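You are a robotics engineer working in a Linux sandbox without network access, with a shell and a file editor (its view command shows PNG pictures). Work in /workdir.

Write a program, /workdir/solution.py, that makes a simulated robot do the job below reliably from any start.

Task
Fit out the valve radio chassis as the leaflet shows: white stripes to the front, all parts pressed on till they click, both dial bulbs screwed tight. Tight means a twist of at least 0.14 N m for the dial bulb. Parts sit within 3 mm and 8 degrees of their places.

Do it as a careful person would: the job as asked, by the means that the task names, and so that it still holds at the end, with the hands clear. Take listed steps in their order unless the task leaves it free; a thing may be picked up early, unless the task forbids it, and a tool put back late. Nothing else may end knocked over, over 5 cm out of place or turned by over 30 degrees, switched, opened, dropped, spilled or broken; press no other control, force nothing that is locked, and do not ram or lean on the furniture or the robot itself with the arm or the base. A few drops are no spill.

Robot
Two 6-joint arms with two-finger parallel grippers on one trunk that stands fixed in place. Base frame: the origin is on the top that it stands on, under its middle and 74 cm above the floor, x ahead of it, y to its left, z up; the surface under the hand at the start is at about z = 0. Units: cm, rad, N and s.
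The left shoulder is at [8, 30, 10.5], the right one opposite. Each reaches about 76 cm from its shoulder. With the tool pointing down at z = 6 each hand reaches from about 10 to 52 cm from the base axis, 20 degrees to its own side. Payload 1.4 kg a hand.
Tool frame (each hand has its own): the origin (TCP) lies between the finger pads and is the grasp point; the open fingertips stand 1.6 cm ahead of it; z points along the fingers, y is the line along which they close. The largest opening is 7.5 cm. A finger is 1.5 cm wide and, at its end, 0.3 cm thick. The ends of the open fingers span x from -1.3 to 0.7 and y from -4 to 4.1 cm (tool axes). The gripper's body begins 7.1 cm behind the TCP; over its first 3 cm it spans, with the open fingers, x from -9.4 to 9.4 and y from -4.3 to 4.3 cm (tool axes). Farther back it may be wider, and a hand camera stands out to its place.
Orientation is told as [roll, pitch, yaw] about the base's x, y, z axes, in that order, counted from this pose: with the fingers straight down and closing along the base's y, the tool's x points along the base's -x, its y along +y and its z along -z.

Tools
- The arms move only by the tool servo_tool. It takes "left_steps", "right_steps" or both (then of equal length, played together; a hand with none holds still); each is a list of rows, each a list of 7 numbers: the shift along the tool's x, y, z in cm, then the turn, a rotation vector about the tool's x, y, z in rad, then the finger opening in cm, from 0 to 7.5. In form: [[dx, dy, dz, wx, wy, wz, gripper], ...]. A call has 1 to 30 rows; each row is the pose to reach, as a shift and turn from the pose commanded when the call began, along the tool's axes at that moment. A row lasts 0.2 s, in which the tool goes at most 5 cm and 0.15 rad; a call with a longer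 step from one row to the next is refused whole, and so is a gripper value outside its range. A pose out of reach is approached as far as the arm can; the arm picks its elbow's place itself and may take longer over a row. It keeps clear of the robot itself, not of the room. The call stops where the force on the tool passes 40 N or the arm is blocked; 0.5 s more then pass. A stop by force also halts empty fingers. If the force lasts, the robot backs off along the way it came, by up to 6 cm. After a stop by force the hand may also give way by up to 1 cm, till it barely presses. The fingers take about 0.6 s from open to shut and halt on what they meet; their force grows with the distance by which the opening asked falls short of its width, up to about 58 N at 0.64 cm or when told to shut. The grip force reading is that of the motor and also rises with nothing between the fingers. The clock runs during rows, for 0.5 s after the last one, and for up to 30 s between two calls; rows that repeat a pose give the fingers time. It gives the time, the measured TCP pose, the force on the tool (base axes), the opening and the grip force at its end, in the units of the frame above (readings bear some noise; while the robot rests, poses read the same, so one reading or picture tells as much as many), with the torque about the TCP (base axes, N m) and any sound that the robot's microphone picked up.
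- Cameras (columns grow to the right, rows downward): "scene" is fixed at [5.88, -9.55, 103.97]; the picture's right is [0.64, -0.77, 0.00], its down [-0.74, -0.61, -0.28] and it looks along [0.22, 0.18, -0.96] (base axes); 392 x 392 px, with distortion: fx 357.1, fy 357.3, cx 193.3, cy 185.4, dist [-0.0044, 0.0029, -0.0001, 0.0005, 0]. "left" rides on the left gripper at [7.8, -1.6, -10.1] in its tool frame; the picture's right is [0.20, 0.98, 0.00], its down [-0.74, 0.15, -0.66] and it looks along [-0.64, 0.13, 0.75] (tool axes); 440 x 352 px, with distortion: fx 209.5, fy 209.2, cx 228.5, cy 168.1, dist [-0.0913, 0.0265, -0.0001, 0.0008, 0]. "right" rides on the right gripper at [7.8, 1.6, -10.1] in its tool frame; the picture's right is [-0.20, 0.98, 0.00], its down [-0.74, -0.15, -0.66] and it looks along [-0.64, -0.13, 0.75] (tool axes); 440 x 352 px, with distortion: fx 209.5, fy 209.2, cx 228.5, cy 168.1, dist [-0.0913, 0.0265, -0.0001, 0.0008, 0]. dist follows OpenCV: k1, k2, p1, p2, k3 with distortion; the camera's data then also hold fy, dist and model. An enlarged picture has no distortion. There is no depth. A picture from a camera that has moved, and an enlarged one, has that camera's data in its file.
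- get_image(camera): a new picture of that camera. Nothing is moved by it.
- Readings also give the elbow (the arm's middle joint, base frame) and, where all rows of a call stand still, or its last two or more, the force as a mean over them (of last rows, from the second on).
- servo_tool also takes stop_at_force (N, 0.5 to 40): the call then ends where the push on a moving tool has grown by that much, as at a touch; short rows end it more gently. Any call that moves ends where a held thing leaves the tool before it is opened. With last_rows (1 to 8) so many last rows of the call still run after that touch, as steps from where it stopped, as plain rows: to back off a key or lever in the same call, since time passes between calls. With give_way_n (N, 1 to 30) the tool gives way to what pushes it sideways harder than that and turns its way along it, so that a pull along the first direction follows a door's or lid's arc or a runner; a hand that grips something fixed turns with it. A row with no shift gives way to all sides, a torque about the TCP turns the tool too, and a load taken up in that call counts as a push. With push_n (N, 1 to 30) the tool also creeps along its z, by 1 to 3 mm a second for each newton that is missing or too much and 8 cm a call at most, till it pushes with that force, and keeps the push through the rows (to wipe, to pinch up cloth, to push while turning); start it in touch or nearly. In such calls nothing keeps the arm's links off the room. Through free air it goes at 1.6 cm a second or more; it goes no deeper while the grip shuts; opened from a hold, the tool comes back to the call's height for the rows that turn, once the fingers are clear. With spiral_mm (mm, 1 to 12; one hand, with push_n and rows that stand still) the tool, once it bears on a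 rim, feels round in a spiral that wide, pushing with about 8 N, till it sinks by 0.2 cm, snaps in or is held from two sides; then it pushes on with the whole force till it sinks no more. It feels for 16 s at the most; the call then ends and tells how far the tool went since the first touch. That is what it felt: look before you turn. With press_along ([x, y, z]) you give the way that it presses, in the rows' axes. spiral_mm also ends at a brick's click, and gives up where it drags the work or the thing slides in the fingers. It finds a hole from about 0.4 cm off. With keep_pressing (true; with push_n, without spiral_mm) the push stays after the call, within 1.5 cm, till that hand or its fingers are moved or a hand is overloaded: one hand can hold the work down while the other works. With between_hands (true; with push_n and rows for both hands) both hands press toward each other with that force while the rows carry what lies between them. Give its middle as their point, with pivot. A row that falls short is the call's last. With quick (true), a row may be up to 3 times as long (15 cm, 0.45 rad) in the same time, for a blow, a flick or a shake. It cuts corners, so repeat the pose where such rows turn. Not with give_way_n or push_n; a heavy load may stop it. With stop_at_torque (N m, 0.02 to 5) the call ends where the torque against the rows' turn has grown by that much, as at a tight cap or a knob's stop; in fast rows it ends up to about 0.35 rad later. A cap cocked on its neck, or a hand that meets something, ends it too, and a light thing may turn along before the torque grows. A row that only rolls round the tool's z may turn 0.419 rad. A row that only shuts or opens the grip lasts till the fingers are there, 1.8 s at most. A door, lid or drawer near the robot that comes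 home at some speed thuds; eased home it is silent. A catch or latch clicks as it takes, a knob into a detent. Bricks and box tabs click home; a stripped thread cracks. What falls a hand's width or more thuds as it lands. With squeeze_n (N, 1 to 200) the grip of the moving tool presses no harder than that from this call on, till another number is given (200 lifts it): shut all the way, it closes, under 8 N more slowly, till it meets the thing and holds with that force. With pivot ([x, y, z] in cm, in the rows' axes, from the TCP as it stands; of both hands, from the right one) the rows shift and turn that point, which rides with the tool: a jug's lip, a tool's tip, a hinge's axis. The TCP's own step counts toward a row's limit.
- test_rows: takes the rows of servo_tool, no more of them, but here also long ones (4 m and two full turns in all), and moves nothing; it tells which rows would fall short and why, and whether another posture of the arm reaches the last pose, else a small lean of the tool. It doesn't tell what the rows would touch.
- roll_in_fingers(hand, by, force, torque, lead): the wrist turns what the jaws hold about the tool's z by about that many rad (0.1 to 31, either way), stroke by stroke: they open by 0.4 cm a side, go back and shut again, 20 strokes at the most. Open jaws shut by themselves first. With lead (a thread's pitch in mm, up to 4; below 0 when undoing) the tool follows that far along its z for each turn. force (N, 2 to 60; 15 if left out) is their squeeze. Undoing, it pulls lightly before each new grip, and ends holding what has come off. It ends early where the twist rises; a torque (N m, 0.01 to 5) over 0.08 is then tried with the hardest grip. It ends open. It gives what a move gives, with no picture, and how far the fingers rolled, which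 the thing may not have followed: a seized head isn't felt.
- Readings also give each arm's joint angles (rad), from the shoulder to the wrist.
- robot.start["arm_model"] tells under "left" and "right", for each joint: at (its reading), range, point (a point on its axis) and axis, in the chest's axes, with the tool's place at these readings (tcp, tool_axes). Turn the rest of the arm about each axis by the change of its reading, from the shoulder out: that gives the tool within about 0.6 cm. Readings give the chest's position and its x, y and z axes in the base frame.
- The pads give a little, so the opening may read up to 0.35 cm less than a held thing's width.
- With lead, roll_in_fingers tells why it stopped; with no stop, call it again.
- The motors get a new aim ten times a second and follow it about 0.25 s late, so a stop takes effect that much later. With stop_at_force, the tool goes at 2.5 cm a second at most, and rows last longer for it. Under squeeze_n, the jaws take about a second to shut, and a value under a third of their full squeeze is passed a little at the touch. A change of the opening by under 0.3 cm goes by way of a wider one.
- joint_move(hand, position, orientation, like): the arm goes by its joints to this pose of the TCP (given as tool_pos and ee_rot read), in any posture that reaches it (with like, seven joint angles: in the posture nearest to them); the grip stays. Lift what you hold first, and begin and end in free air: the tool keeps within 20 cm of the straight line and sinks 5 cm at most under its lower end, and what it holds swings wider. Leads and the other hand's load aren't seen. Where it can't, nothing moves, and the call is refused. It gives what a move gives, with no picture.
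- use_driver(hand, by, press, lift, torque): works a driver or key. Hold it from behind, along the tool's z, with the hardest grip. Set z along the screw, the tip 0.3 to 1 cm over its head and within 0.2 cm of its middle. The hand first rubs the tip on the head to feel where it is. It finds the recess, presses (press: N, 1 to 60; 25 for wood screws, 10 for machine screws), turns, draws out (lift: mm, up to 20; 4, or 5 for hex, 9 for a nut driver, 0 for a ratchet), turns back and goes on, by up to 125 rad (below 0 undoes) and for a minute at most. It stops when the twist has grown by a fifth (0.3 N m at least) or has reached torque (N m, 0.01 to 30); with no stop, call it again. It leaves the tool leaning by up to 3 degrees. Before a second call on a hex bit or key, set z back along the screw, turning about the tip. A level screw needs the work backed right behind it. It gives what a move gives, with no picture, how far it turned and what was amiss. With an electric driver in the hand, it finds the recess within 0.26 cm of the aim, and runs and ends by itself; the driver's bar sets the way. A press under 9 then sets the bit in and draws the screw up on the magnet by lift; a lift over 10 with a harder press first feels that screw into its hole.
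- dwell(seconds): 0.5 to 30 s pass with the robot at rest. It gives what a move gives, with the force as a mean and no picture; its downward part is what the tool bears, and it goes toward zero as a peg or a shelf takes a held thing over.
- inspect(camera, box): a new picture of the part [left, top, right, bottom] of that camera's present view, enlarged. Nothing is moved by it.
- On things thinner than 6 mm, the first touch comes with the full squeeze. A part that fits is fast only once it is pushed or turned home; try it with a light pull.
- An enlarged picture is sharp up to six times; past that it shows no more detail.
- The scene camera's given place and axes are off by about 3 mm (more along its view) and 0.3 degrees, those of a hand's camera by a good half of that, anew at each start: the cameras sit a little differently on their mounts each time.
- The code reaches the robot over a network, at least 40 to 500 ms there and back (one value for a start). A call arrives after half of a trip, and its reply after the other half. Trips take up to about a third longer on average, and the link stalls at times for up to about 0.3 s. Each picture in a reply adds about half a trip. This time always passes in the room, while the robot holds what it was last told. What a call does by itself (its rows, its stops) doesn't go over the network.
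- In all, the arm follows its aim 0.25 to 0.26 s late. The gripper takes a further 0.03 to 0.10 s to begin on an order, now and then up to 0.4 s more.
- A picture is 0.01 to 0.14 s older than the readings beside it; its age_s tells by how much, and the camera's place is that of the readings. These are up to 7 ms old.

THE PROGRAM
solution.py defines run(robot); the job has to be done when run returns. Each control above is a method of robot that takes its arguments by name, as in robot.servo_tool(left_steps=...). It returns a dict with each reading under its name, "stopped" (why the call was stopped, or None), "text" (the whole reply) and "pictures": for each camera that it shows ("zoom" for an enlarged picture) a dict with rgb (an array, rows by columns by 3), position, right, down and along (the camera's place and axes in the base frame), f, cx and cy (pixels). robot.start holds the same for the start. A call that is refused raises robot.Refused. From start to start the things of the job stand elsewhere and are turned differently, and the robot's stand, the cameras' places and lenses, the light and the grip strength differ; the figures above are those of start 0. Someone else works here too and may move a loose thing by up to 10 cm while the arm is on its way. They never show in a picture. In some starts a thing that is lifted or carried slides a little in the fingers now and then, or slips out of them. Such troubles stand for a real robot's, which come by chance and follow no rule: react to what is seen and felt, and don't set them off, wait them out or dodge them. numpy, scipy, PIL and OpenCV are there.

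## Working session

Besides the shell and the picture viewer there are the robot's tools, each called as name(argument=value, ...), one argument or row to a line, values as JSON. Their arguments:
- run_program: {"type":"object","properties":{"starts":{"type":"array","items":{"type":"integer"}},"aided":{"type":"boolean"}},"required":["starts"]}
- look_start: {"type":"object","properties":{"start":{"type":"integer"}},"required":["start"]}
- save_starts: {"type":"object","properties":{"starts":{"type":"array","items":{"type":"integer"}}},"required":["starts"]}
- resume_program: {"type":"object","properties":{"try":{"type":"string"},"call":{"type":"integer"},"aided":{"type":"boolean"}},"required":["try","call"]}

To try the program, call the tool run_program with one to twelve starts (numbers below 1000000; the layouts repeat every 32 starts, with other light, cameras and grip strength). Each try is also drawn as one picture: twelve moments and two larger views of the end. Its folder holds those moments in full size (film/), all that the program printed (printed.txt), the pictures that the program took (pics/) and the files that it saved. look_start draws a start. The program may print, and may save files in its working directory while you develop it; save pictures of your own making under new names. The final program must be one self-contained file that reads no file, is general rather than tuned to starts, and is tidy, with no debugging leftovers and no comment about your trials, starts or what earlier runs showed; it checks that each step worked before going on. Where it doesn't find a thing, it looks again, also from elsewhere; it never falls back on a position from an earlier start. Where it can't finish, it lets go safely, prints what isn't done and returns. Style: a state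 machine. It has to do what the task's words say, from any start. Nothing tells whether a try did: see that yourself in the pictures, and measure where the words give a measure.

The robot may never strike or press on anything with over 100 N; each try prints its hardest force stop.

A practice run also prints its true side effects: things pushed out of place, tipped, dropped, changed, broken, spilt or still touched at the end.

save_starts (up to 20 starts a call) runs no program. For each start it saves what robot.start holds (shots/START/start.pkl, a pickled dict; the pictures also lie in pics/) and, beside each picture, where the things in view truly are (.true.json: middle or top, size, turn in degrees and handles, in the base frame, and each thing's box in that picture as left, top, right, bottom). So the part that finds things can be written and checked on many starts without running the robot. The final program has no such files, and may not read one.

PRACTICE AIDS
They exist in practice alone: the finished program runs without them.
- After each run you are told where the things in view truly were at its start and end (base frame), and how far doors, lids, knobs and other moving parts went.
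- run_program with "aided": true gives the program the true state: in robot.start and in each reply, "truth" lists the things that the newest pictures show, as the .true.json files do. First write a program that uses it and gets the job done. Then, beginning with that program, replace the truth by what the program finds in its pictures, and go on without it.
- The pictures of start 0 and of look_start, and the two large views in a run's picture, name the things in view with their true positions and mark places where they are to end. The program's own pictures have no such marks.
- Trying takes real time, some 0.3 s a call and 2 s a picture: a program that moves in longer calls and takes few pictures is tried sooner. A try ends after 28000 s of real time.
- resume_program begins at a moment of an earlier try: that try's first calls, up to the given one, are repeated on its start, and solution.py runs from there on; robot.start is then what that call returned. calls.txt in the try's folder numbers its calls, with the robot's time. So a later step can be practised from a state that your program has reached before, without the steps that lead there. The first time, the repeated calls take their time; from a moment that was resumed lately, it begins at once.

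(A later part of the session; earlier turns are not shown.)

```bash
cd /workdir && cat src/d_arm.py src/e_paths.py
```

```text
# ---------------------------------------------------------------- keeping clear of things
class Room:
    """Boxes and cylinders over the table, to be kept clear of."""

    def __init__(self, bulk):
        self.poses = np.array([T for T, _, _ in bulk], np.float32)
        self.halves = np.array([half for _, half, _ in bulk], np.float32)
        self.round = np.array([is_round for _, _, is_round in bulk])
        self.extent = (np.abs(self.poses[:, :3, :3]) @ self.halves[:, :, None])[:, :, 0]

    def clearance(self, balls, most=3.0):
        """For balls (x, y, z, radius) of any leading shape: the room around each, up to so much."""
        flat = balls.reshape(-1, 4).astype(np.float32).T.copy()
        gaps = np.minimum(flat[2] - flat[3], most)
        reach = flat[3] + most
        low, high = flat[:3] - reach, flat[:3] + reach
        starts, ends = self.poses[:, :3, 3] - self.extent, self.poses[:, :3, 3] + self.extent
        for k in np.flatnonzero((starts < high.max(1, initial=-999)).all(1) & (ends > low.min(1, initial=999)).all(1)):
            near = np.flatnonzero(((starts[k, :, None] < high) & (ends[k, :, None] > low)).all(0))
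            out = np.abs(self.poses[k, :3, :3].T @ (flat[:3, near] - self.poses[k, :3, 3:]))
            if self.round[k]:
                out = np.array([np.hypot(out[0], out[1]), out[2]]) - self.halves[k, 1:, None]
            else:
                out -= self.halves[k, :, None]
            distance = np.linalg.norm(np.maximum(out, 0), axis=0) + np.minimum(out.max(0), 0)
            gaps[near] = np.minimum(gaps[near], distance - flat[3, near])
        return gaps.reshape(balls.shape[:-1])


def finger_balls():
    """One finger as balls; y counts outwards from its inner face."""
    balls = []
    for z, radius, count in ((1.42, 0.2, 3), (0.75, 0.32, 3), (-0.15, 0.48, 3), (-1.25, 0.68, 3), (-2.6, 0.95, 3)):
        for x in np.linspace(0.6 - 0.8 * radius, z - 2.15 + 1.2 * radius, count):
            balls.append((x, radius, z, radius))
    return np.array(balls + [(x, 1.3, -5.0, 1.6) for x in (-0.4, -3.0, -5.6, -8.3)])


FINGER_BALLS = finger_balls()
TIP_BALLS = 18
BODY_BALLS = np.array([(x, y, -7.5, 2.0) for x in (-0.9, -4.4, -7.9) for y in (-3.3, 0, 3.3)]
                      + [(-4.4, 0, -11.5, 3.6), (-7.8, 0, -10, 2.6), (-4.4, 0, -16.6, 4.5)])
CAMERA_BALLS = np.array([(8.4, 1.7, -10.7, 2.2), (5.2, 1.1, -11.2, 1.3), (2.2, 0.6, -11.4, 1.3)])
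CAMERA_MOUNT = {"left": pose(rot((-0.599, -0.488, 1.303)), (7.758, -1.606, -9.998)),
                "right": pose(rot((-0.515, -0.633, 1.690)), (7.762, 1.607, -10.069))}
FIELD = np.linspace(-1.4, 1.4, 57)
NO_LOAD = np.zeros((0, 4))


def moved_balls(T, balls):
    centres = apply(T, balls[..., :3])
    return np.concatenate([centres, np.broadcast_to(balls[..., 3:], centres.shape[:-1] + (1,))], -1)


def dense(path, step=0.03):
    """A path of joint angles with no joint going farther than so much from point to point."""
    path = np.asarray(path)
    counts = np.maximum(np.ceil(np.abs(np.diff(path[:, :6], axis=0)).max(1) / step), 1).astype(int)
    return np.vstack([a + (b - a) * np.arange(n)[:, None] / n for a, b, n in zip(path, path[1:], counts)] + [path[-1]])


def gripper_solids(opening):
    """What the gripper hides from its own camera, with a little to spare."""
    corners = np.array([(0.75, -0.12, 1.75), (-0.7, -0.12, 1.75), (0.75, 0.5, 1.75), (-0.7, 0.5, 1.75),
                        (0.85, -0.05, -5.6), (0.85, 3.0, -5.6), (-7.9, -0.05, -5.6), (-7.9, 3.0, -5.6)])
    fingers = [hull_planes((corners + (0, opening / 2, 0)) * (1, side, 1)) for side in (1, -1)]
    return Solids(fingers + [box_planes((-9.6, -6.5, -16), (1.0, 6.5, -5.5))])


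# ---------------------------------------------------------------- one arm
STIFFNESS = np.array([80.0, 80.0, 80.0, 10.0, 10.0, 10.0])
FRICTION = np.array([5.0, 10.0, 9.0, 8.0, 7.0, 8.0]) * 1e-3
# How far the hand may truly lie from its readings: joint zeros, sag of the joints, the stand, the camera's mount, the rest.
ERROR_SIZES = np.r_[0.015, 0.025, 0.03, 0.04, 0.035, 0.035, 0.001, 0.025, 0.025, 0.04, 0.02, 0.005,
                    0.8, 0.8, 0.4, 0.01, 0.01, 0.02, [0.12] * 3, [0.004] * 3, [0.045] * 3, [0.002] * 3]
ZEROS, SAG, STAND, MOUNT, REST = (slice(k, k + 6) for k in range(0, 30, 6))


class Mishap(Exception):
    """A move ended otherwise than it was meant to."""


class Arm:
    """Moves one arm, and learns from its camera where its hand truly is."""

    def __init__(self, robot, side):
        self.robot, self.side = robot, side
        self.errors, self.doubt, self.snapped = np.zeros(30), np.diag(ERROR_SIZES ** 2), False
        self.parking = np.array([1.1 if side == "left" else -1.0, -0.5, 1.5, 1.0, 0, 0])
        self.read(robot.start)
        self.aim, self.aim_known = self.joints.copy(), False
        self.opening, self.last_look = 7.5, self.joints
        self.lens, self.gain = View(robot.start["pictures"][side]), np.ones(3, np.float32)
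        self.fixed_balls = np.vstack([BODY_BALLS, CAMERA_BALLS * (1, -1 if side == "left" else 1, 1, 1)])
        self.field = self.free_field()
        q = np.random.default_rng(0).uniform((-2.3, -1.2, 0.3, 0.4, -0.9, -1.9), (2.3, 1.0, 2.7, 1.48, 0.9, 1.9), (14000, 6))
        T = forward(side, q)
        self.lookouts = q[(np.abs(T[:, 2, 3] - 24) < 9) & (T[:, 2, 2] < -0.6) & (T[:, 0, 3] > 0)]
        self.novelty = np.ones(len(self.lookouts))

    def read(self, reply):
        q = joints_from_reading(self.side, reply[self.side + "_joint angles"])
        weights = np.repeat([100.0, 1500.0], 3)
        gap = difference(pose_from_reading(self.side, reply), forward(self.side, q)) * weights
        rows = np.vstack([jacobian(self.side, q) * weights[:, None], 2000 * np.eye(6)])
        self.joints = q + np.linalg.lstsq(rows, np.r_[gap, np.zeros(6)], rcond=None)[0]
        self.width = reply[self.side + "_gripper_width"]
        self.force = np.array(reply.get(self.side + "_mean force", reply[self.side + "_force"]))
        self.twist = reply[self.side + "_torque"][2]
        self.snapped |= any(line.startswith("heard") and ("snap" in line or "click" in line) for line in reply["text"].splitlines())
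        return reply

    def parked(self):
        return np.abs(self.joints - self.parking).max() < 0.1

    # where the hand is
    def weight_levers(self, q):
        T, points, axes = arm_chain(self.side, q)
        middle = T[..., None, :3, 3] - 12 * T[..., None, :3, 2] - 4 * T[..., None, :3, 0]
        return (np.cross(middle - points, -EZ) * axes).sum(-1) / 30

    def joint_errors(self, q):
        return self.errors[ZEROS] + self.errors[SAG] * self.weight_levers(q)

    def ends(self):
        base, stand, mount, rest = pose(p=ARM_BASE[self.side]), self.errors[STAND], self.errors[MOUNT], self.errors[REST]
        return nudged(base, stand) @ inv(base), nudged(np.eye(4), mount + rest)

    def hand(self, q=None):
        q = self.joints if q is None else q
        before, after = self.ends()
        return before @ forward(self.side, q + self.joint_errors(q)) @ after

    def solve(self, T):
        """The readings at which the hand truly has these poses, and how far they are inside its reach."""
        before, after = self.ends()
        true, margin = inverse(self.side, inv(before) @ T @ inv(after))
        q = true - self.joint_errors(true - self.joint_errors(true))
        return q, np.minimum(margin, np.minimum(q - JOINT_LOW, JOINT_HIGH - q).min(-1))

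    def sensitivity(self, point):
        """How the errors shift and turn the hand, told about a point in the room."""
        T, J = self.hand(), jacobian(self.side, self.joints, point)
        own = lever(point - T[:3, 3]) @ np.kron(np.eye(2), T[:3, :3])
        return np.hstack([J, J * self.weight_levers(self.joints), lever(point - ARM_BASE[self.side]), own, own])

    def uncertainty(self, point):
        G = self.sensitivity(point)
        return G @ self.doubt @ G.T

    def learn(self, fit, T, own=np.zeros((6, 6))):
        """Takes in that a thing at T, give or take its own covariance, was seen as the fit tells. Gives its likeliest pose."""
        G = -self.sensitivity(T[:3, 3])
        before = G @ self.doubt @ G.T + own
        weight, step = np.linalg.inv(before), difference(fit.T, T)
        gain = self.doubt @ G.T @ weight
        self.errors = self.errors + gain @ step
        self.doubt = self.doubt - gain @ (before - np.linalg.inv(weight + fit.information)) @ gain.T
        return nudged(T, own @ weight @ step)

    def stand_fast(self):
        """Puts the stand back where it is meant to be on the table; tells how that moves what was seen from it."""
        x, y, _, _, _, yaw = self.errors[STAND]
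        level = np.isin(np.arange(30), STAND.start + np.array([0, 1, 5]))
        self.errors = self.errors * ~level
        return pose(p=ARM_BASE[self.side]) @ inv(pose(rot_z(yaw), ARM_BASE[self.side] + (x, y, 0)))

    def forget_locals(self):
        kept = np.ones(30)
        kept[REST] = 0.9 * np.exp(-np.abs(self.joints - self.last_look).sum() / 0.5)
        fresh = (1 - kept ** 2) * ERROR_SIZES ** 2
        fresh[STAND] += np.array([0.015, 0.015, 0, 0, 0, 0.0003]) ** 2
        self.errors, self.doubt = self.errors * kept, self.doubt * np.outer(kept, kept) + np.diag(fresh)
        self.last_look = self.joints

    # pictures
    def look(self, points=None, size=None):
        """A picture, enlarged on some points with so much around them if they are given."""
        self.forget_locals()
        if points is None:
            picture = self.robot.get_image(camera=self.side)["pictures"][self.side]
        else:
            pixels, depth = self.aimed(self.lens).project(np.atleast_2d(points))
            rim = size * self.lens.focal[0] / np.maximum(depth, 3.0)[:, None]
            low, high, whole = (pixels - rim).min(0), (pixels + rim).max(0), self.lens.size
            span = whole * np.clip(((high - low) / whole).max(), 0.17, 0.99)
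            corner = np.clip((low + high - span) / 2, 0, whole - span - 1)
            picture = self.robot.inspect(camera=self.side, box=[int(v) for v in (*corner, *(corner + span))])["pictures"]["zoom"]
        return self.aimed(View(picture))

    def aimed(self, view):
        T = self.hand()
        view.camera, view.blockers, view.gain = T @ CAMERA_MOUNT[self.side], gripper_solids(self.width).at(T), self.gain
        return view

    def sight(self, q, spots, near):
        """How well the camera would show spots (point and normal) from each posture, from 0 to 1."""
        cameras, spots = (self.hand(q) @ CAMERA_MOUNT[self.side]).astype(np.float32), spots.astype(np.float32)
        rays = spots[:, :3] - cameras[:, None, :3, 3]
        local, distance = rays @ cameras[:, :3, :3], np.linalg.norm(rays, axis=-1)
        cells = (local[..., :2] / np.maximum(local[..., 2:], 0.1) + FIELD[-1]) / (FIELD[1] - FIELD[0])
        cells = np.clip(cells + 0.5, 0, len(FIELD) - 1).astype(np.int16)
        facing = np.clip(-(rays * spots[:, 3:6]).sum(-1) / distance / 0.4 - 0.85, 0, 1)
        return self.field[cells[..., 1], cells[..., 0]] * np.minimum(near / distance, 1) ** 2 * facing

    def free_field(self):
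        """The directions in which the camera sees past the open fingers."""
        view = self.aimed(self.lens)
        points = apply(view.camera, 30 * np.stack(np.broadcast_arrays(FIELD, FIELD[:, None], 1.0), -1).reshape(-1, 3))
        return cv2.erode(view.shows(points, 10).reshape(len(FIELD), -1).astype(np.float32), np.ones((3, 3)))

    # room taken up
    def balls(self, q, opening, load=NO_LOAD, T=None):
        """The hand, what it holds and the arm as balls; the fingertips come first."""
        T = self.hand(q) if T is None else T
        finger = FINGER_BALLS + np.multiply.outer(np.divide(opening, 2), [0, 1, 0, 0])[..., None, :]
        fingers = np.stack([finger, finger * (1, -1, 1, 1)], -2).reshape(finger.shape[:-2] + (-1, 4))
        _, points, axes = arm_chain(self.side, q)
        links = [points[..., 4, :] - 4.0 * axes[..., 4, :], points[..., 3, :]]
        links += [points[..., 3, :] + s * (points[..., 2, :] - points[..., 3, :]) for s in (0.25, 0.5, 0.75, 1.0)]
        links = np.stack(links, -2)
        links = np.concatenate([links, np.full(links.shape[:-1] + (1,), 5.0)], -1)
        return np.concatenate([moved_balls(T, fingers), moved_balls(T, np.vstack([self.fixed_balls, load])), links], -2)

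    def clearance(self, room, q, opening, load=NO_LOAD, T=None):
        balls = self.balls(q, opening, load, T)
        gaps = room.clearance(balls)
        points, hand = arm_chain(self.side, q)[1], balls[..., :-4, :]
        for a, b, radius in ((0, 1, 5.0), (1, 2, 4.0)):
            start, span = points[..., a:a + 1, :], points[..., b:b + 1, :] - points[..., a:a + 1, :]
            share = np.clip(((hand[..., :3] - start) * span).sum(-1) / (span * span).sum(-1), 0, 1)
            distance = np.linalg.norm(hand[..., :3] - start - share[..., None] * span, axis=-1)
            gaps[..., :-4] = np.minimum(gaps[..., :-4], distance - hand[..., 3] - radius)
        return gaps

    def bulk(self, q):
        """This arm as something for the other one to keep clear of."""
        points = arm_chain(self.side, q)[1]
        upper = [np.r_[points[1] + s * (points[2] - points[1]), 5.0] for s in (0, 0.25, 0.5, 0.75)]
        balls = np.vstack([self.balls(q, 7.5)[2 * len(FINGER_BALLS) - 8:], upper, np.r_[self.hand(q)[:3, 3], 4.0]])
        return [post_at(x, y, r + 2, z - r - 2, z + r + 2) for x, y, z, r in balls] + [post_at(*points[0, :2], 7.0, 0, 12)]

    # moving
    def play(self, aims, opening=None, **options):
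        """Sends joint aims as rows."""
        self.opening = self.opening if opening is None else float(np.clip(opening, 0, 7.5))
        aims = np.clip(np.atleast_2d(aims), JOINT_LOW + 0.002, JOINT_HIGH - 0.002)
        for first in range(0, len(aims), 30):
            steps = inv(forward(self.side, self.aim)) @ forward(self.side, aims[first:first + 30])
            rows = np.c_[steps[:, :3, 3], rotvec(steps[:, :3, :3]), np.full(len(steps), self.opening)]
            self.aim = aims[first:first + 30][-1]
            reply = self.read(self.robot.servo_tool(**{self.side + "_steps": rows.tolist()}, **options))
            if reply["stopped"]:
                self.aim, self.aim_known = self.joints.copy(), False
                raise Mishap(reply["stopped"])

    def follow(self, path, speed=1.0, opening=None, rest=0, **options):
        """Goes from the present aim through the joint aims of a path, starting and ending gently."""
        path = np.vstack([self.aim, np.clip(path, JOINT_LOW + 0.002, JOINT_HIGH - 0.002)])
        path = dense(np.c_[path, np.r_[np.ravel(speed)[0], np.broadcast_to(speed, len(path) - 1)]])
        path, speed = path[:, :6], path[1:, 6]
        T = forward(self.side, path)
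        shifts = np.linalg.norm(np.diff(T[:, :3, 3], axis=0), axis=1)
        turns = np.linalg.norm(rotvec(T[1:, :3, :3] @ np.swapaxes(T[:-1, :3, :3], 1, 2)), axis=1)
        lengths = np.max([shifts / 4.7, turns / 0.14, np.abs(np.diff(path, axis=0)).max(1) / 0.2], axis=0) / speed
        marks = np.r_[0, np.cumsum(lengths + 1e-9)]
        count = int(np.ceil(marks[-1] + min(marks[-1], 2.0)))
        pace = np.minimum(np.minimum(np.arange(1, count + 1), np.arange(count, 0, -1)) / 3, 1.0)
        pace = pace if marks[-1] <= pace.sum() else np.ones(count)
        times = np.cumsum(pace) / pace.sum() * marks[-1]
        aims = np.array([np.interp(times, marks, column) for column in path.T]).T
        self.play(np.vstack([aims] + [aims[-1]] * rest), opening, **options)

    def renew_aim(self):
        """In free air: makes the robot's aim and the one reckoned with here the same again."""
        q = np.clip(self.joints, JOINT_LOW + 0.03, JOINT_HIGH - 0.03)
        T = forward(self.side, q)
        angles = Rotation.from_matrix(T[:3, :3] @ TOOL_DOWN).as_euler("xyz")
        try:
            self.read(self.robot.joint_move(hand=self.side, position=T[:3, 3].tolist(), orientation=angles.tolist()))
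        except self.robot.Refused:
            return
        self.aim, self.aim_known = q, True

    def miss(self, q, point):
        """How far a point that rides with the hand, and the hand's turn, are from where they would be at q."""
        gap = jacobian(self.side, self.joints, point) @ (q - self.joints)
        return np.linalg.norm(gap[:3]), np.linalg.norm(gap[3:])

    def settle(self, T, point=None, within=0.1, tries=4):
        """Works off what friction leaves between the hand and a pose close by."""
        q = self.solve(T)[0]
        point = T[:3, 3] if point is None else point
        for _ in range(tries):
            shift, turn = self.miss(q, point)
            if shift < within and turn < 0.2 * within:
                return
            lead = np.clip(self.aim - self.joints - 0.3 * (q - self.joints), -3 * FRICTION, 3 * FRICTION)
            self.follow([q + np.where(np.abs(q - self.joints) > 2 * FRICTION, 0.8 * FRICTION * np.sign(q - self.joints), lead)], 0.6)

    def glide(self, path, speed, push=0.0, point=None, rest=0):
        """Follows joint readings closely: the aims lead them by the joints' friction and by a growing push downwards."""
        lead, aims = np.clip(self.aim - self.joints, -3 * FRICTION, 3 * FRICTION), []
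        for k, (before, q) in enumerate(zip(path, path[1:])):
            lead = lead + (FRICTION * np.sign(q - before) - lead) * np.clip(np.abs(q - before) / 0.002 - 0.3, 0, 0.6)
            aims.append(q + lead + self.give(q, point, push * ((k + 1) / (len(path) - 1)) ** 2))
        self.follow(aims, speed, rest=rest)

    def give(self, q, point, push):
        """How far the soft joints give way when a point on the hand pushes down so hard."""
        return jacobian(self.side, q, point)[2] * -push / 100 / STIFFNESS

    def grip(self, opening, squeeze=200):
        self.play([self.aim] * 3, opening, squeeze_n=squeeze)


# ---------------------------------------------------------------- ways through the room
TRAVEL_GAP, TRAVEL_HEIGHT = 1.5, 6.0
JOINT_COSTS = np.array([1.0, 1.0, 0.8, 0.6, 0.6, 0.4])


def ladder(arm, q, pivot):
    """Joint angles that raise a point of the hand step by step, the hand leaning out as little as its wrist allows."""
    T = arm.hand(q)
    point = apply(T, pivot)
    out = np.array([np.cos(q[0]), np.sin(q[0]), 0])
    leans, shifts = (g.ravel() for g in np.meshgrid(np.arange(0, 1.3, 0.03), [0, 1.5, 4, 8, -1.5, -4, -8]))
    leaning = pose(rot(np.outer(leans, np.cross(out, EZ))), point + np.outer(shifts, out)) @ shifted(T, -point)
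    rungs = [q]
    for height in np.arange(1.0, 25.0, 1.5):
        options, margins = arm.solve(shifted(leaning, height * EZ))
        costs = np.where((margins > 0.02) & (np.abs(options - rungs[-1]).max(1) < 0.6), leans + 0.15 * np.abs(shifts), np.inf)
        if np.isinf(costs.min()):
            break
        rungs.append(options[np.argmin(costs)])
    return np.array(rungs)


def route(arm, room, goal, opening, load=NO_LOAD):
    """A clear path of joint angles from where the arm is to a goal, with a speed for each point; None if there is none."""
    def gaps(path):
        return arm.clearance(room, path, opening, load).min(-1)

    def lowest(path):
        balls = arm.balls(path, opening, load)
        return (balls[..., 2] - balls[..., 3]).min(-1)

    held = moved_balls(arm.hand(), load)
    pivot = load[np.argmin(held[:, 2]), :3] if len(load) else np.zeros(3)
    up, down = ladder(arm, arm.joints, pivot), ladder(arm, goal, pivot)
    rng = np.random.default_rng(0)
    for extra in (0, 60, 200):
        shares = rng.uniform(-0.1, 1.1, (extra + 12, 6))
        shares[:12] = np.repeat(np.linspace(0, 1, 4), 3)[:, None]
        vias = arm.joints + shares * (goal - arm.joints)
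        vias[:, 1:4] = np.tile([(-0.3, 1.7, 0.9), (-0.5, 1.5, 1.2), (0.1, 1.2, 0.9)], (len(vias) // 3 + 1, 1))[:len(vias)]
        vias[12:] = np.clip(vias[12:] + rng.normal(0, 0.35, (extra, 6)), JOINT_LOW + 0.1, JOINT_HIGH - 0.1)
        nodes = np.vstack([up, down, vias])
        room_at, height = gaps(nodes), lowest(nodes)
        lengths = np.linalg.norm((nodes[:, None] - nodes) * JOINT_COSTS, axis=2)
        tools = forward(arm.side, nodes)[:, :3, 3]
        short = (np.linalg.norm(tools[:, None] - tools, axis=2) < 6) & (lengths < 0.3)
        wanted = TRAVEL_GAP if extra < 200 else 0.5
        free = (room_at >= wanted) & (height >= TRAVEL_HEIGHT)
        needs = np.where(short, np.minimum(np.minimum.outer(room_at, room_at) - 0.1, wanted), wanted)
        usable = np.outer(free, free) | (short & (needs > 0))
        for first, count in ((0, len(up)), (len(up), len(down))):
            k = np.arange(first, first + count - 1)
            needs[k, k + 1] = needs[k + 1, k] = min(room_at[first] - 0.15, 0.15)
            usable[k, k + 1] = usable[k + 1, k] = True
        lengths = np.where(usable, lengths + 0.01 + 0.3 * lengths * np.exp(-np.minimum.outer(room_at, room_at)), 0)
        checked = set()
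        for _ in range(80):
            cost, previous = dijkstra(lengths, indices=len(up), return_predecessors=True)
            if np.isinf(cost[0]):
                break
            way = [0]
            while way[-1] != len(up):
                way.append(previous[way[-1]])
            for a, b in zip(way, way[1:]):
                if (a, b) not in checked:
                    between = dense(nodes[[a, b]])
                    if gaps(between).min() < needs[a, b] or (not short[a, b] and free[a] and lowest(between).min() < TRAVEL_HEIGHT - 1):
                        lengths[a, b] = lengths[b, a] = 0
                        break
                    checked.add((a, b))
            else:
                path = dense(nodes[way])[1:]
                return path, np.clip(gaps(path) / 2.5, 0.25, 1.0)
    return None
```

```bash
cd /workdir && cat src/f_bench.py src/h_job.py exp/dbg.py
```

```text
# ---------------------------------------------------------------- what is known of the bench
TRUNK = [post_at(0, 0, 5.2, 0, 8), post_at(0, 0, 3.5, 0, 90)]
ARM_PLATES = [block_at(base - (4.0, 10.0, 0), base + (4.0, 10.0, 0.4)) for base in ARM_BASE.values()]
ROBOT_SOLIDS = Solids([hull_planes(np.vstack([r * circle(8) + (x, y, z) for z in (0, top)]))
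                       for x, y, r, top in ((0, 0, 5.2, 8), (0, 0, 2.5, 90), (6, 30, 4.5, 14), (6, -30, 4.5, 14))])


class Thing:
    def __init__(self, kind, T):
        self.kind, self.T, self.seat, self.stripe_seen = kind, T, None, False

    def middle(self):
        return apply(self.T, self.kind.middle)

    def ends(self):
        return apply(self.T, [(0, 0, -self.kind.tail), (0, 0, self.kind.top)])


class Bench:
    def __init__(self):
        self.chassis, self.furniture, self.parts, self.mistakes, self.surveyed = None, [], [], [], False

    def things(self, skip=None):
        return [thing for thing in self.furniture + self.parts if thing is not skip]

    def bulk(self, skip=None):
        bulk = TRUNK + ARM_PLATES + [piece for thing in self.things(skip) for piece in placed(thing.kind.bulk, thing.T)]
        if not self.surveyed:
            bulk.append(block_at((-40, -120, -20), (90, 120, 13)))
        if self.chassis is None:
            return bulk + [block_at((50, -120, 0), (90, 120, 30))]
        if not self.furniture:
            bulk += [piece for kind in FURNITURE for piece in placed(kind.bulk, self.chassis @ kind.usual)]
        beyond = [block_at((42, -120, 0), (60, 120, 90)), block_at((-16, -110, 0), (20, -51, 6)), block_at((-25, 39, 0), (42, 90, 3.5))]
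        return bulk + placed(CHASSIS_BULK + beyond, self.chassis)

    def solids(self, skip=None, chassis=True):
        solids = ROBOT_SOLIDS + CHASSIS.solids.at(self.chassis) if chassis and self.chassis is not None else ROBOT_SOLIDS
        return Solids(solids.bodies + [body for thing in self.things(skip) for body in thing.kind.shape.solids.at(thing.T).bodies])

    def level(self, points, rim=0.0):
        """The height of the ground at these points, with the tops taken so much wider than they are."""
        heights = np.zeros(len(points))
        for T, (length, width, z) in [(self.chassis, (10.4, 16.4, DECK))] + [(f.T, f.kind.top) for f in self.furniture if f.kind.top]:
            heights[(np.abs(apply(inv(T), points)[:, :2]) < (length + rim, width + rim)).all(1)] = z
        return heights

    def within(self, points):
        """Whether points lie on the part of the mat where the kit is laid out."""
        x, y = apply(inv(self.chassis), points)[:, :2].T
        return (points[:, 0] > -9) & (x < 41) & (y > -53) & (y < 39)

    def cells(self, step):
        """Points all over the open bench."""
        cells = apply(self.chassis, grid(-40, 40, -51, 38, step, 1.0))
        cells[:, 2] += self.level(cells)
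        taken = Room(TRUNK + [post_at(*base[:2], 6.0, 0, 14) for base in ARM_BASE.values()]
                     + [piece for f in FURNITURE[:2] for piece in placed([block_at((0, -21, 0), (30, 21, 9))], self.chassis @ f.usual)])
        return cells[self.within(cells) & (taken.clearance(np.c_[cells, np.zeros(len(cells))]) > 0)]

    def free_for(self, kind, poses):
        """Whether such a part could be at these poses: nothing else is there, nor was it looked for there in vain."""
        bulk = TRUNK + placed(CHASSIS_BULK, self.chassis) + [piece for other in self.things() for piece in placed(other.kind.bulk, other.T)]
        bulk += [post_at(x, y, 1.5, 0, 20) for other, (x, y, _) in self.mistakes if other is kind]
        return Room(bulk).clearance(moved_balls(poses, np.array([(0, 0, kind.top / 2, 0.0)])))[:, 0] > 0.3

    def missing(self, kind):
        return KIT.count(kind) - sum(part.kind is kind for part in self.parts)


# ---------------------------------------------------------------- finding things in pictures
def seek_chassis(view):
    """The best match for the chassis anywhere before the robot."""
    places = grid(12, 44, -44, 60, 8)
    places = places[view.shows(places + DECK * EZ)]
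    if not len(places):
        return Fit(np.eye(4))
    scale = view.focal[0] / np.linalg.norm(places - view.camera[:3, 3], axis=1).mean()
    guesses = [pose(rot_z(yaw), place) for place in places for yaw in (-0.15, -0.05, 0.05, 0.15)]
    fit = search_shape(CHASSIS, guesses, view, spread((9, 9, 0.3), (0.01, 0.01, 0.2)), np.clip(5 * scale, 15, 35), level=DECK, tries=6)
    fit.T = pose(rot_z(np.arctan2(fit.T[1, 0], fit.T[0, 0])), fit.T[:3, 3] * (1, 1, 0))
    return fit


def seek_furniture(kind, views, bench):
    """Where a piece of furniture stands: first by its colours, then by its edges."""
    T, rng, blockers = bench.chassis @ kind.usual, np.random.default_rng(0), bench.solids()
    seen = [view.spot_matches(kind.shape.spots, T[None], blockers)[1].sum() for view in views]
    views = [views[k] for k in np.argsort(seen)[::-1][:8]]
    for size in (4.0, 2.0, 1.0, 0.5):
        steps = np.vstack([np.zeros(3), size * rng.normal(size=(250, 3))])
        poses = T @ pose(rot_z(0.02 * steps[:, 2]), steps * (1, 1, 0))
        matches, weights = np.concatenate([view.spot_matches(kind.shape.spots, poses, Solids()) for view in views], -1)
        T = poses[np.argmax((matches * weights).sum(1) / (weights.sum(1) + 10))]
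    return fit_shape(kind.shape, T, views, spread((0.7, 0.7, 0.01), (0.001, 0.001, 0.02)), (8, 5, 3, 2), blockers, count=200).T


def white_balance(views, bench):
    """The gains at which one camera shows the mat in its usual colour."""
    cells, blockers = bench.cells(2), bench.solids()
    cells = cells[bench.level(cells) == 0] * (1, 1, 0)
    colours = np.vstack([sample(view.rgb, view.project(cells)[0][None])[0][view.shows(cells, 4, blockers)] for view in views])
    ratios = colours / (colours.mean(1, keepdims=True) + 1) - np.array(MAT) / np.mean(MAT)
    colours = colours[np.abs(ratios).max(1) < 0.1]
    return (MAT / np.median(colours, 0)).astype(np.float32) if len(colours) > 30 else np.ones(3, np.float32)


def hunches(kind, view, bench, blockers, rests):
    """Poses at which a picture has the colours of such a part: for each of a few places, the likeliest ways to lie."""
    pixels = 2.0 * np.argwhere(view.paint(kind.colour)[::2, ::2] > 0.45)[:, ::-1]
    poses, ways = [np.zeros((0, 4, 4))], [np.zeros(0)]
    for way, (level, upright) in enumerate(rests if len(pixels) else []):
        rest = kind.rests(upright)
        height = level + apply(rest[0], kind.middle)[2]
        points = np.unique(np.rint(view.on_level(pixels, height) / 0.5), axis=0) * 0.5 * (1, 1, 0) + height * EZ
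        points = points[bench.within(points)]
        points = points[(bench.level(points, 0.5) == min(level, DECK)) | (bench.level(points, -0.5) == min(level, DECK))]
        points = points[::len(points) // 1500 + 1]
        points = points[view.shows(points, 4, blockers)]
        points = points[::len(points) * len(rest) // 5000 + 1] * (1, 1, 0) + level * EZ
        poses.append(shifted(rest, points[:, None]).reshape(-1, 4, 4))
        ways.append(np.tile(100 * way + np.arange(len(rest)) // 4, len(points)))
    poses, ways, chosen = np.concatenate(poses), np.concatenate(ways), []
    if len(poses):
        scores = colour_share(kind, poses, [view])
        centres = apply(poses, kind.middle)[:, 0]
        for _ in range(KIT.count(kind) + 2):
            near = np.flatnonzero((np.linalg.norm(centres - centres[np.argmax(scores)], axis=1) < 3.0) & (scores > 0.2))
            order = near[np.argsort(-scores[near])]
            chosen += list(poses[order[np.sort(np.unique(ways[order], return_index=True)[1])[:6]]])
            scores[near] = 0
    return chosen


def colour_share(kind, poses, views, blockers=None):
    """For each pose: how far the pictures have the part's colours there, and others round about."""
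    total, seen = 0.0, 1.0
    size = np.hypot(kind.radius, max(kind.middle[2], kind.top - kind.middle[2])) + 0.5
    for view in views:
        matches, weights = view.spot_matches(kind.shape.spots, poses, blockers)
        centres, depth = view.project(apply(poses, kind.middle)[:, 0])
        ring = centres[:, None] + (size * view.focal[0] / np.maximum(depth, 1))[:, None, None] * circle(12)[:, :2]
        halo = sample(view.paint(kind.colour), ring).mean(1, keepdims=True)
        total, seen = total + ((matches - 0.7 * halo) * weights).sum(1), seen + weights.sum(1)
    return total / seen


def resting(T, shift, tilt=0.02):
    """The covariance of a part that rests on something, known to so many centimetres."""
    turn = 0.3 * shift if abs(T[2, 2]) < 0.9 else 0.6 * shift
    return spread((shift, shift, 0.1 + 3 * tilt), (tilt, tilt, turn))


def appraise(kind, fit, view, blockers):
    """Makes a fit's score count the part's colours too; tells what share of it is in sight."""
    matches, weights = view.spot_matches(kind.shape.spots, fit.T[None], blockers)
    facing = view.facing(kind.shape.spots, fit.T[None])
    fit.score *= min(1.3 * (matches * weights).sum() / (weights.sum() + 0.3), 1.0)
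    return weights.sum() / (facing[facing > 0.2].sum() + 1e-6)


def confirm(kind, T, views, blockers):
    """Fits a part to the pictures that show it best, and scores how far they bear it out."""
    middle = apply(T, kind.middle)
    views = [view for view in views if view.shows(middle[None], 12, blockers)[0]]
    views = sorted(views, key=lambda view: np.linalg.norm(view.camera[:3, 3] - middle) ** 2 / (view.camera[2, 3] - middle[2]))
    steps, weights, scores = [np.zeros(6)], [0.3], [1e-3]
    for view in views[:3]:
        fit = fit_shape(kind.shape, T, [view], resting(T, 0.5, 0.02 if T[2, 2] > 0.9 else 0.06), (5, 3, 2), blockers, count=150)
        weights.append(appraise(kind, fit, view, blockers) ** 2)
        steps.append(difference(fit.T, T))
        scores.append(fit.score)
        if sum(weights) > 0.9 and max(scores) < 0.05:
            break
    return Fit(nudged(T, np.average(steps, 0, np.multiply(weights, np.square(scores)))), score=np.average(scores, 0, weights))


def seek_parts(views, bench, anywhere=False, least=0.13):
    """Adds to the bench the missing parts that the pictures show, where such parts are usually laid out or anywhere."""
    slots = {f.kind: f.T @ pose(p=SLOTS) for f in bench.furniture if f.kind.top}
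    for kind in filter(bench.missing, USUAL):
        blockers, (holder, rests) = bench.solids(), USUAL[kind]
        if anywhere:
            rests = [(level, upright) for level in (0.0, BOARD_TOP, DECK, SOCKET_TOP) for upright in (True, False)[not kind.stands:]]
        guesses = np.array(list(slots.get(holder, [])) + [T for view in views for T in hunches(kind, view, bench, blockers, rests)])
        if not len(guesses):
            continue
        shares, middles = colour_share(kind, guesses, views, blockers), apply(guesses, kind.middle)[:, 0]
        shares[~bench.free_for(kind, guesses)] = -1
        found = []
        while shares.max() > 0.05 and len(found) < bench.missing(kind) + 4 and sum(fit.score > 0.3 for fit in found) < bench.missing(kind):
            near = np.flatnonzero(np.linalg.norm(middles - middles[np.argmax(shares)], axis=1) < 3.0)
            tried = []
            for T in guesses[near[np.argsort(-shares[near])]]:
                if len(tried) < 4 and all(abs(T[2, 3] - U[2, 3]) > 0.3 or T[:3, 2] @ U[:3, 2] < 0.8 for U in tried):
                    tried.append(T)
            found.append(max((confirm(kind, T, views, blockers) for T in tried), key=lambda fit: fit.score))
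            shares[near] = -1
        DEBUG(kind, found)
        for fit in sorted(found, key=lambda fit: -fit.score):
            if fit.score > least and bench.missing(kind) and bench.free_for(kind, fit.T[None])[0]:
                bench.parts.append(Thing(kind, fit.T))
                bench.parts[-1].score = fit.score


# ---------------------------------------------------------------- the job
class State(Enum):
    (FIND_CHASSIS, CALIBRATE, SURVEY, CHOOSE, SEARCH, INSPECT, APPROACH, GRIP, CARRY, SET_DOWN, INSERT, PRESS, RELEASE,
     SCREW, CHECK, RECOVER, FINISH, DONE) = range(18)


def upward(points):
    return np.c_[points, np.tile(EZ, (len(points), 1))]


class Fitter:
    """The state machine. Each state is the method of its name, and returns the state that comes next."""

    def __init__(self, robot):
        self.robot, self.bench = robot, Bench()
        self.arms = [Arm(robot, side) for side in ("left", "right")]
        self.arm, self.views = self.arms[0], []

    def run(self):
        state = State.FIND_CHASSIS
        while state is not State.DONE:
            try:
                state = getattr(self, state.name.lower())()
            except (Mishap, self.robot.Refused) as mishap:
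                print(f"{state.name.lower()}: {mishap}")
                state = State.RECOVER

    # getting about
    def other(self, arm):
        return self.arms[arm is self.arms[0]]

    def room(self, arm, skip=None):
        other = self.other(arm)
        return Room(self.bench.bulk(skip) + other.bulk(other.parking))

    def travel(self, arm, goal, room, load=NO_LOAD):
        """Moves an arm along a clear way; tells whether there was one."""
        way = route(arm, room, goal, arm.width, load)
        if way is not None:
            self.arm = arm
            arm.follow(*way)
            if not arm.aim_known:
                arm.renew_aim()
        return way is not None

    def park(self, arm):
        other = self.other(arm)
        return arm.parked() or self.travel(arm, arm.parking, Room(self.bench.bulk() + other.bulk(other.joints)))

    def go(self, arm, goal):
        return self.park(self.other(arm)) and self.travel(arm, goal, self.room(arm))

    def look_out(self, arms, spots, needs, near, skip=None):
        """Takes a camera to where it best shows the spots that need looking at. Tells how well it shows each."""
        offers, solids = [], self.bench.solids(skip)
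        for arm in arms:
            ease = arm.novelty * (1 if self.other(arm).parked() else 0.6)
            ease = ease / (1 + 0.1 * np.linalg.norm((arm.lookouts - arm.joints) * JOINT_COSTS, axis=1))
            worth = np.concatenate([arm.sight(q, spots, near) @ needs for q in np.array_split(arm.lookouts, 1 + len(spots) // 80)])
            best = np.argsort(-worth * ease)[:200]
            best = best[arm.clearance(self.room(arm), arm.lookouts[best], 7.5).min(1) > 1.6][:10 + 600 // len(spots)]
            eyes = (arm.hand(arm.lookouts[best]) @ CAMERA_MOUNT[arm.side])[:, :3, 3]
            for k, eye, seen in zip(best, eyes, arm.sight(arm.lookouts[best], spots, near)):
                seen[seen > 0] *= ~solids.hide(eye, spots[seen > 0, :3] + 0.2 * spots[seen > 0, 3:6])
                offers.append((seen @ needs * ease[k], arm, arm.lookouts[k], seen))
        for _, arm, q, seen in sorted(offers, key=lambda offer: -offer[0])[:6]:
            arm.novelty *= 1 - 0.8 * np.exp(-(((arm.lookouts - q) * JOINT_COSTS) ** 2).sum(1) / 0.5)
            if self.go(arm, q):
                return seen
        raise Mishap("no way to a place to look from")

    def sight_chassis(self, view, reach=30, blockers=None):
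        """Learns from the chassis in a picture where the hand truly is; tells whether it was seen."""
        arm, T = self.arm, self.bench.chassis
        blockers = self.bench.solids(chassis=False) if blockers is None else blockers
        fit = search_shape(CHASSIS, [T], view, arm.uncertainty(T[:3, 3]), reach, blockers, T)
        seen = fit.score > 0.3 and fit.count > 100 and fit.surprise < 6
        if seen:
            arm.learn(fit, T)
            arm.aimed(view)
        return seen

    # the states
    def find_chassis(self):
        for arm in self.arms:
            self.park(arm)
        fit = seek_chassis(View(self.robot.get_image(camera="scene")["pictures"]["scene"]))
        spots = upward(grid(15, 40, -30, 55, 4, DECK))
        needs = np.ones(len(spots))
        for _ in range(8):
            if fit.score > 0.38 and fit.count > 150:
                self.bench.chassis = fit.T
                return State.CALIBRATE
            needs *= 1 - 0.8 * self.look_out(self.arms, spots, needs, 35)
            fit = seek_chassis(self.arm.look())
        return State.FINISH

    def calibrate(self):
        spots, self.views = upward(apply(self.bench.chassis, grid(-8, 8, -14, 14, 4, SOCKET_TOP))), []
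        for arm in self.arms:
            nears = [30, 20, 15]
            for _ in range(5):
                if nears:
                    self.look_out([arm], spots, np.ones(len(spots)), nears[0])
                    view = arm.look()
                    if self.sight_chassis(view, 60 if len(nears) == 3 else 40):
                        self.views.append(view)
                        nears.pop(0)
            if len(nears) == 3:
                return State.FIND_CHASSIS
        return State.SURVEY

    def survey(self):
        spots = upward(self.bench.cells(3))
        needs = np.ones(len(spots))
        for _ in range(13):
            needs *= 1 - 0.85 * self.look_out(self.arms, spots, needs, 32)
            self.views.append(self.arm.look())
            self.sight_chassis(self.views[-1], 20)
        return State.FINISH

    def recover(self):
        return State.DONE

    def finish(self):
        return State.DONE


def run(robot):
    Fitter(robot).run()


# ---- development logging
import pickle,time
np.set_printoptions(precision=2,suppress=True,linewidth=190)
OUT=open('out.txt','w',buffering=1); LOGF=open('log.pk','wb'); NOW=dict(clock=0,n=0,state='',view=None,truth=None,call=0)
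def say(*a): print(*a,file=OUT)
def dump(**d): pickle.dump(d,LOGF); LOGF.flush()
def deg(d): return np.asarray(d)*[1,1,1,57.3,57.3,57.3]
def snapshot(f):
    b=f.bench
    return dict(chassis=b.chassis,furniture=[(FURNITURE.index(t.kind),t.T) for t in b.furniture],parts=[(t.kind.name,t.T,t.seat is not None) for t in b.parts],
                arms=[dict(errors=a.errors,doubt=a.doubt,joints=a.joints,gain=a.gain,width=a.width) for a in f.arms])
def flush_view():
    if NOW['view']:
        v,d=NOW['view']; NOW['view']=None
        dump(name=d.pop('state'),png=cv2.imencode('.png',v.rgb)[1],camera=v.camera,focal=v.focal,centre=v.centre,dist=v.dist,blockers=v.blockers.bodies,gain=v.gain,**d)
class Spy:
    def __init__(s,robot): s.robot=robot; s.start=robot.start; s.Refused=robot.Refused
    def __getattr__(s,name):
        def call(**kw):
            flush_view(); r=getattr(s.robot,name)(**kw); NOW['call']+=1; NOW['clock']=r.get('clock',NOW['clock'])
            if name in('get_image','inspect'): NOW['truth']=r.get('truth')
            extra=[l for l in r['text'].split('\n') if l.startswith(('heard','stopped'))]
            if extra: say('      !',NOW['clock'],extra)
            return r
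        return call
_look=Arm.look
def look(s,*a,**k):
    v=_look(s,*a,**k); NOW['n']+=1; NOW['view']=(v,dict(state=NOW['state'],n=NOW['n'],side=s.side,joints=s.joints,truth=NOW['truth'],fits=[])); return v
Arm.look=look
_learn=Arm.learn
def learn(s,fit,T,*a):
    say('      learn %.2f n%d s%.1f'%(fit.score,fit.count,fit.surprise),deg(difference(fit.T,T))); return _learn(s,fit,T,*a)
Arm.learn=learn
_route=route
def route(arm,room,goal,*a):
    r=_route(arm,room,goal,*a)
    if r is None: say('      no route',arm.side,arm.joints,goal); dump(name='noroute',side=arm.side,joints=arm.joints,goal=goal,args=a,errors=arm.errors,room=room.__dict__)
    return r
_sc=Fitter.sight_chassis
def sc(s,*a,**k):
    r=_sc(s,*a,**k)
    if not r: say('      chassis not seen, view',NOW['n'])
    return r
Fitter.sight_chassis=sc
def spy_state(name):
    f=getattr(Fitter,name)
    def g(s):
        NOW['state']=name; task=getattr(s,'task',None)
        say('%s %s t%.0f call %d view %d cpu %.0f'%(name.upper(),task.kind.name if task else '',NOW['clock'],NOW['call'],NOW['n'],time.process_time()))
        if name in('choose','finish','search'): flush_view(); dump(name='snap',state=name,call=NOW['call'],**snapshot(s))
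        try: return f(s)
        except Exception as e: say('   ##',repr(e)); raise
    setattr(Fitter,name,g)
for st in State:
    if hasattr(Fitter,st.name.lower()): spy_state(st.name.lower())
def run(robot):
    try: Fitter(Spy(robot)).run()
    finally: flush_view()
```

```bash
cd /workdir && sed -n '195,402p' src/b_vision.py; sed -n '1,12p' src/c_models.py
```

```text
    """A picture with its lens, the place of its camera and what is known to block its sight."""

    def __init__(self, picture, camera=None, blockers=Solids()):
        self.rgb = np.asarray(picture["rgb"], np.uint8)
        self.size = np.array(self.rgb.shape[1::-1])
        self.focal = np.array([picture["f"], picture.get("fy", picture["f"])])
        self.centre = np.array([picture["cx"], picture["cy"]]) - 0.5
        self.dist = np.array(picture.get("dist", np.zeros(5)), float)
        if camera is None:
            u, _, v = np.linalg.svd(np.array([picture["right"], picture["down"], picture["along"]]).T)
            camera = pose(u @ v, picture["position"])
        self.camera, self.blockers = camera, blockers
        self.gain = np.ones(3, np.float32)
        self.slopes = self.maps = self.shades = None

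    def project(self, points):
        local = (points - self.camera[:3, 3]) @ self.camera[:3, :3]
        flat = local[..., :2] / np.maximum(local[..., 2:], 0.1)
        if self.dist.any():
            k1, k2, p1, p2, k3 = self.dist
            x, y = flat[..., :1], flat[..., 1:]
            r2 = np.minimum(x * x + y * y, 3.0)
            flat = flat * (1 + r2 * (k1 + r2 * (k2 + r2 * k3))) + np.concatenate(
                [2 * p1 * x * y + p2 * (r2 + 2 * x * x), p1 * (r2 + 2 * y * y) + 2 * p2 * x * y], -1)
        return flat * self.focal + self.centre, local[..., 2]

    def shows(self, points, margin=4, blockers=Solids()):
        pixels, depth = self.project(points)
        seen = (depth > 1.5) & (pixels > margin).all(1) & (pixels < self.size - 1 - margin).all(1)
        seen[seen] = ~(self.blockers + blockers).hide(self.camera[:3, 3], points[seen])
        return seen

    def rays(self, pixels):
        flat = (np.array(pixels, float).reshape(-1, 2) - self.centre) / self.focal
        if self.dist.any():
            flat = cv2.undistortPoints(flat[:, None], np.eye(3), self.dist)[:, 0]
        return unit(np.c_[flat, np.ones(len(flat))]) @ self.camera[:3, :3].T

    def on_level(self, pixels, z):
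        rays, eye = self.rays(pixels), self.camera[:3, 3]
        return eye + rays * ((z - eye[2]) / np.minimum(rays[:, 2], -0.02))[:, None]

    def paint(self, colour, where=slice(None)):
        """How much the pixels look like this colour."""
        if self.shades is None:
            self.shades = shades(cv2.GaussianBlur(self.rgb.astype(np.float32), (0, 0), 0.8) * self.gain)
        return likeness(tuple(int(c) for c in colour))[self.shades[where]]

    def facing(self, spots, poses):
        eyes = apply(inv(poses), self.camera[:3, 3])
        return (unit(eyes - spots[:, :3]) * spots[:, 3:6]).sum(-1)

    def spot_matches(self, spots, poses, blockers=None):
        """For each pose and spot: how well its colour is met (0 to 1), and how squarely it is seen."""
        points, facing = apply(poses, spots[:, :3]), self.facing(spots, poses)
        pixels, depth = self.project(points)
        seen = (facing > 0.2) & (depth > 1.5) & (pixels > 0).all(-1) & (pixels < self.size - 1).all(-1)
        if blockers is not None:
            seen[seen] = self.shows(points[seen], 0, blockers)
        x, y = np.rint(np.where(seen[..., None], pixels, 0)).astype(int).transpose(2, 0, 1)
        matches = np.zeros(seen.shape)
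        for colour in np.unique(spots[:, 6:], axis=0):
            k = (spots[:, 6:] == colour).all(1)
            matches[:, k] = self.paint(colour, (y[:, k], x[:, k]))
        return matches, seen * facing

    def gradients(self):
        if self.slopes is None:
            smooth = cv2.GaussianBlur(self.rgb.astype(np.float32), (0, 0), 0.7)
            self.slopes = [cv2.Sobel(smooth, cv2.CV_32F, i, 1 - i, scale=1 / 8) for i in (1, 0)]
        return self.slopes

    def edge_maps(self):
        """How much each pixel looks like an edge, for eight directions."""
        if self.maps is None:
            gx, gy = self.gradients()
            xx, yy, xy = (gx * gx).sum(2), (gy * gy).sum(2), (gx * gy).sum(2)
            a = np.arange(8, dtype=np.float32)[:, None, None] * np.float32(np.pi / 8)
            c, s = np.cos(a), np.sin(a)
            strength = np.sqrt(np.maximum(c * c * xx + 2 * c * s * xy + s * s * yy, 0))
            strength = np.maximum(strength - 1.5 * np.roll(strength, 4, 0) - 1.0, 0)
            self.maps = strength / (strength + 6)
        return self.maps

    def normals(self, points, tangents):
        """Pixels of edge points and the directions across the edges, towards their first faces."""
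        pixels = self.project(points)[0]
        along = unit(self.project(points + 0.01 * tangents)[0] - pixels)
        return pixels, np.stack([along[:, 1], -along[:, 0]], 1)

    def nearest_edges(self, pixels, normals, tones, reach):
        """How far across each point the likeliest edge lies, and how clear it is (0 to 1)."""
        steps = np.arange(-int(reach) - 1, int(reach) + 2)
        where = pixels[:, None] + steps[None, :, None] * normals[:, None]
        gx, gy = (sample(g, where) for g in self.gradients())
        nx, ny = normals[:, None, :1], normals[:, None, 1:]
        across, lengthwise = gx * nx + gy * ny, gx * ny - gy * nx
        size = np.linalg.norm(across, axis=2)
        toned = np.linalg.norm(tones, axis=1)[:, None] > 0.1
        strength = np.where(toned, 0.3 * size + 0.7 * (across * unit(tones)[:, None]).sum(2), size)
        clear = np.maximum(strength - 0.8 * np.linalg.norm(lengthwise, axis=2) - 0.7, 0)
        clear = (clear / (clear + 5))[:, 1:-1]
        before, here, after = strength[:, :-2], strength[:, 1:-1], strength[:, 2:]
        clear = clear * ((here >= before) & (here > after))
        best = np.argmax(clear * np.exp(-0.5 * (steps[1:-1] / (0.9 * reach)) ** 2), axis=1)
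        pick = (np.arange(len(best)), best)
        bulge = np.maximum(2 * here[pick] - before[pick] - after[pick], 1e-6)
        return steps[1:-1][best] + np.clip((after[pick] - before[pick]) / (2 * bulge), -0.5, 0.5), clear[pick]


# ---------------------------------------------------------------- fitting shapes to pictures
def nudged(T, step):
    return pose(rot(step[3:]) @ T[:3, :3], T[:3, 3] + step[:3])


def difference(T, T0):
    return np.r_[T[:3, 3] - T0[:3, 3], rotvec(T[:3, :3] @ T0[:3, :3].T)]


def spread(shift, turn, axes=np.eye(3)):
    """The covariance of a pose whose shifts and turns along these axes have these standard deviations."""
    basis = np.kron(np.eye(2), axes)
    return basis @ np.diag(np.r_[np.ones(3) * shift, np.ones(3) * turn] ** 2) @ basis.T


def lever(arm):
    """How a pose error about one point reads at a point so far away."""
    L = np.eye(6)
    L[:3, 3:] = np.cross(arm, np.eye(3))
    return L


class Fit:
    def __init__(self, T, information=np.zeros((6, 6)), score=0.0, count=0, surprise=0.0):
        self.T, self.information, self.score, self.count, self.surprise = T, information, score, count, surprise


def fit_shape(shape, T, views, prior, reaches=(8, 5, 3, 2), blockers=Solids(), mean=None, count=500):
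    """Draws a shape's edges onto those of the pictures. The score tells what share of them was found."""
    mean = T if mean is None else mean
    stiffness = np.linalg.inv(prior)
    for reach in reaches:
        found, total, seen = [], 0.0, 0
        for view in views:
            index, along, tones, weights = shape.outline(view, T, blockers, count)
            if len(index):
                local, tangents = shape.points(index, along)
                pixels, normals = view.normals(apply(T, local), tangents @ T[:3, :3].T)
                offsets, clear = view.nearest_edges(pixels, normals, tones, reach)
                found.append((view, local, pixels + offsets[:, None] * normals, normals, clear * weights))
                total, seen = total + weights.sum(), seen + len(index)
        if seen < 12:
            return Fit(T)
        for width in (max(0.6 * reach, 0.8), max(0.35 * reach, 0.6), max(0.2 * reach, 0.5)):
            information, pull, score = np.zeros((6, 6)), np.zeros(6), 0.0
            for view, local, targets, normals, weights in found:
                points = apply(T, local)
                pixels = view.project(points)[0]
                slope = ((view.project(points + 0.001 * np.eye(3)[:, None])[0] - pixels) * normals).sum(2).T * 1000
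                rows = np.hstack([slope, np.cross(points - T[:3, 3], slope)])
                gaps = ((targets - pixels) * normals).sum(1)
                trust = weights / (1 + (gaps / width) ** 2) ** 2 / (6 * width ** 2)
                information += rows.T @ (rows * trust[:, None])
                pull += rows.T @ (trust * gaps)
                score += (weights * np.exp(-0.5 * (gaps / 0.9) ** 2)).sum()
            T = nudged(T, np.linalg.solve(information + stiffness, pull - stiffness @ difference(T, mean)))
    off = difference(T, mean)
    return Fit(T, information, score / total, seen, float(np.sqrt(off @ stiffness @ off)))


def best_shifts(shape, T, view, reach, blockers=Solids(), count=300, keep=1):
    """The shifts in the picture, up to so many pixels, at which the shape's outline meets the most edges."""
    index, along, _, weights = shape.outline(view, T, blockers, count)
    if len(index) < 12:
        return []
    local, tangents = shape.points(index, along)
    pixels, normals = view.normals(apply(T, local), tangents @ T[:3, :3].T)
    direction = np.rint(np.arctan2(normals[:, 1], normals[:, 0]) * 8 / np.pi).astype(int) % 8
    maps, reach = view.edge_maps(), int(reach)
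    total = np.zeros((2 * reach + 1, 2 * reach + 1), np.float32)
    for d, (x, y), weight in zip(direction, np.rint(pixels).astype(int), weights):
        x0, y0 = max(x - reach, 0), max(y - reach, 0)
        window = maps[d, y0:y + reach + 1, x0:x + reach + 1]
        top, left = y0 - y + reach, x0 - x + reach
        total[top:top + window.shape[0], left:left + window.shape[1]] += weight * window
    total = cv2.GaussianBlur(total / np.float32(weights.sum()), (0, 0), 1.0)
    ys, xs = np.nonzero(total >= cv2.dilate(total, np.ones((7, 7))))
    order = np.argsort(-total[ys, xs])[:keep]
    middle = pixels.mean(0)
    return [(float(total[y, x]), middle, middle + (x - reach, y - reach)) for y, x in zip(ys[order], xs[order])]


def search_shape(shape, guesses, view, prior, reach, blockers=Solids(), mean=None, level=None, tries=3, count=500):
    """Fits a shape from the best of many guesses, each slid over the picture (on a level, if one is given)."""
    starts = []
    eye = view.camera[:3, 3]
    for T in guesses:
        for value, old, new in best_shifts(shape, T, view, reach, blockers, keep=2):
            if level is None:
                a, b = view.rays([old, new])
                turn = rot(np.cross(a, b))
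                starts.append((value, pose(turn, eye - turn @ eye) @ T))
            else:
                a, b = view.on_level([old, new], level)
                starts.append((value, shifted(T, b - a)))
    starts.sort(key=lambda s: -s[0])
    fits = [fit_shape(shape, T, [view], prior, (6, 4, 3, 2), blockers, mean, count) for _, T in starts[:tries]]
    return max(fits, key=lambda f: f.score, default=Fit(guesses[0]))


# ---------------------------------------------------------------- the kit
PLATE, BAKELITE, CHARCOAL, WHITE, BLACK = (135, 138, 130), (70, 45, 36), (48, 46, 42), (230, 225, 215), (14, 12, 10)
FORMER, METAL, BRASS, VALVE_BASE = (150, 95, 50), (185, 185, 178), (190, 150, 50), (40, 37, 35)
ORANGE, PAPER, RUST = (232, 122, 55), (232, 220, 198), (125, 68, 35)
PINS = ((0.98, 0), (0, 0.8), (0, -0.8), (-0.65, 0))
BOARD_TOP, DECK, SOCKET_TOP, HOLDER_TOP = 2.0, 4.22, 5.92, 5.82
BACK_ROW, MIDDLE_ROW, FRONT_ROW = 7.2, 0.4, -7.3


def block_at(low, high):
```

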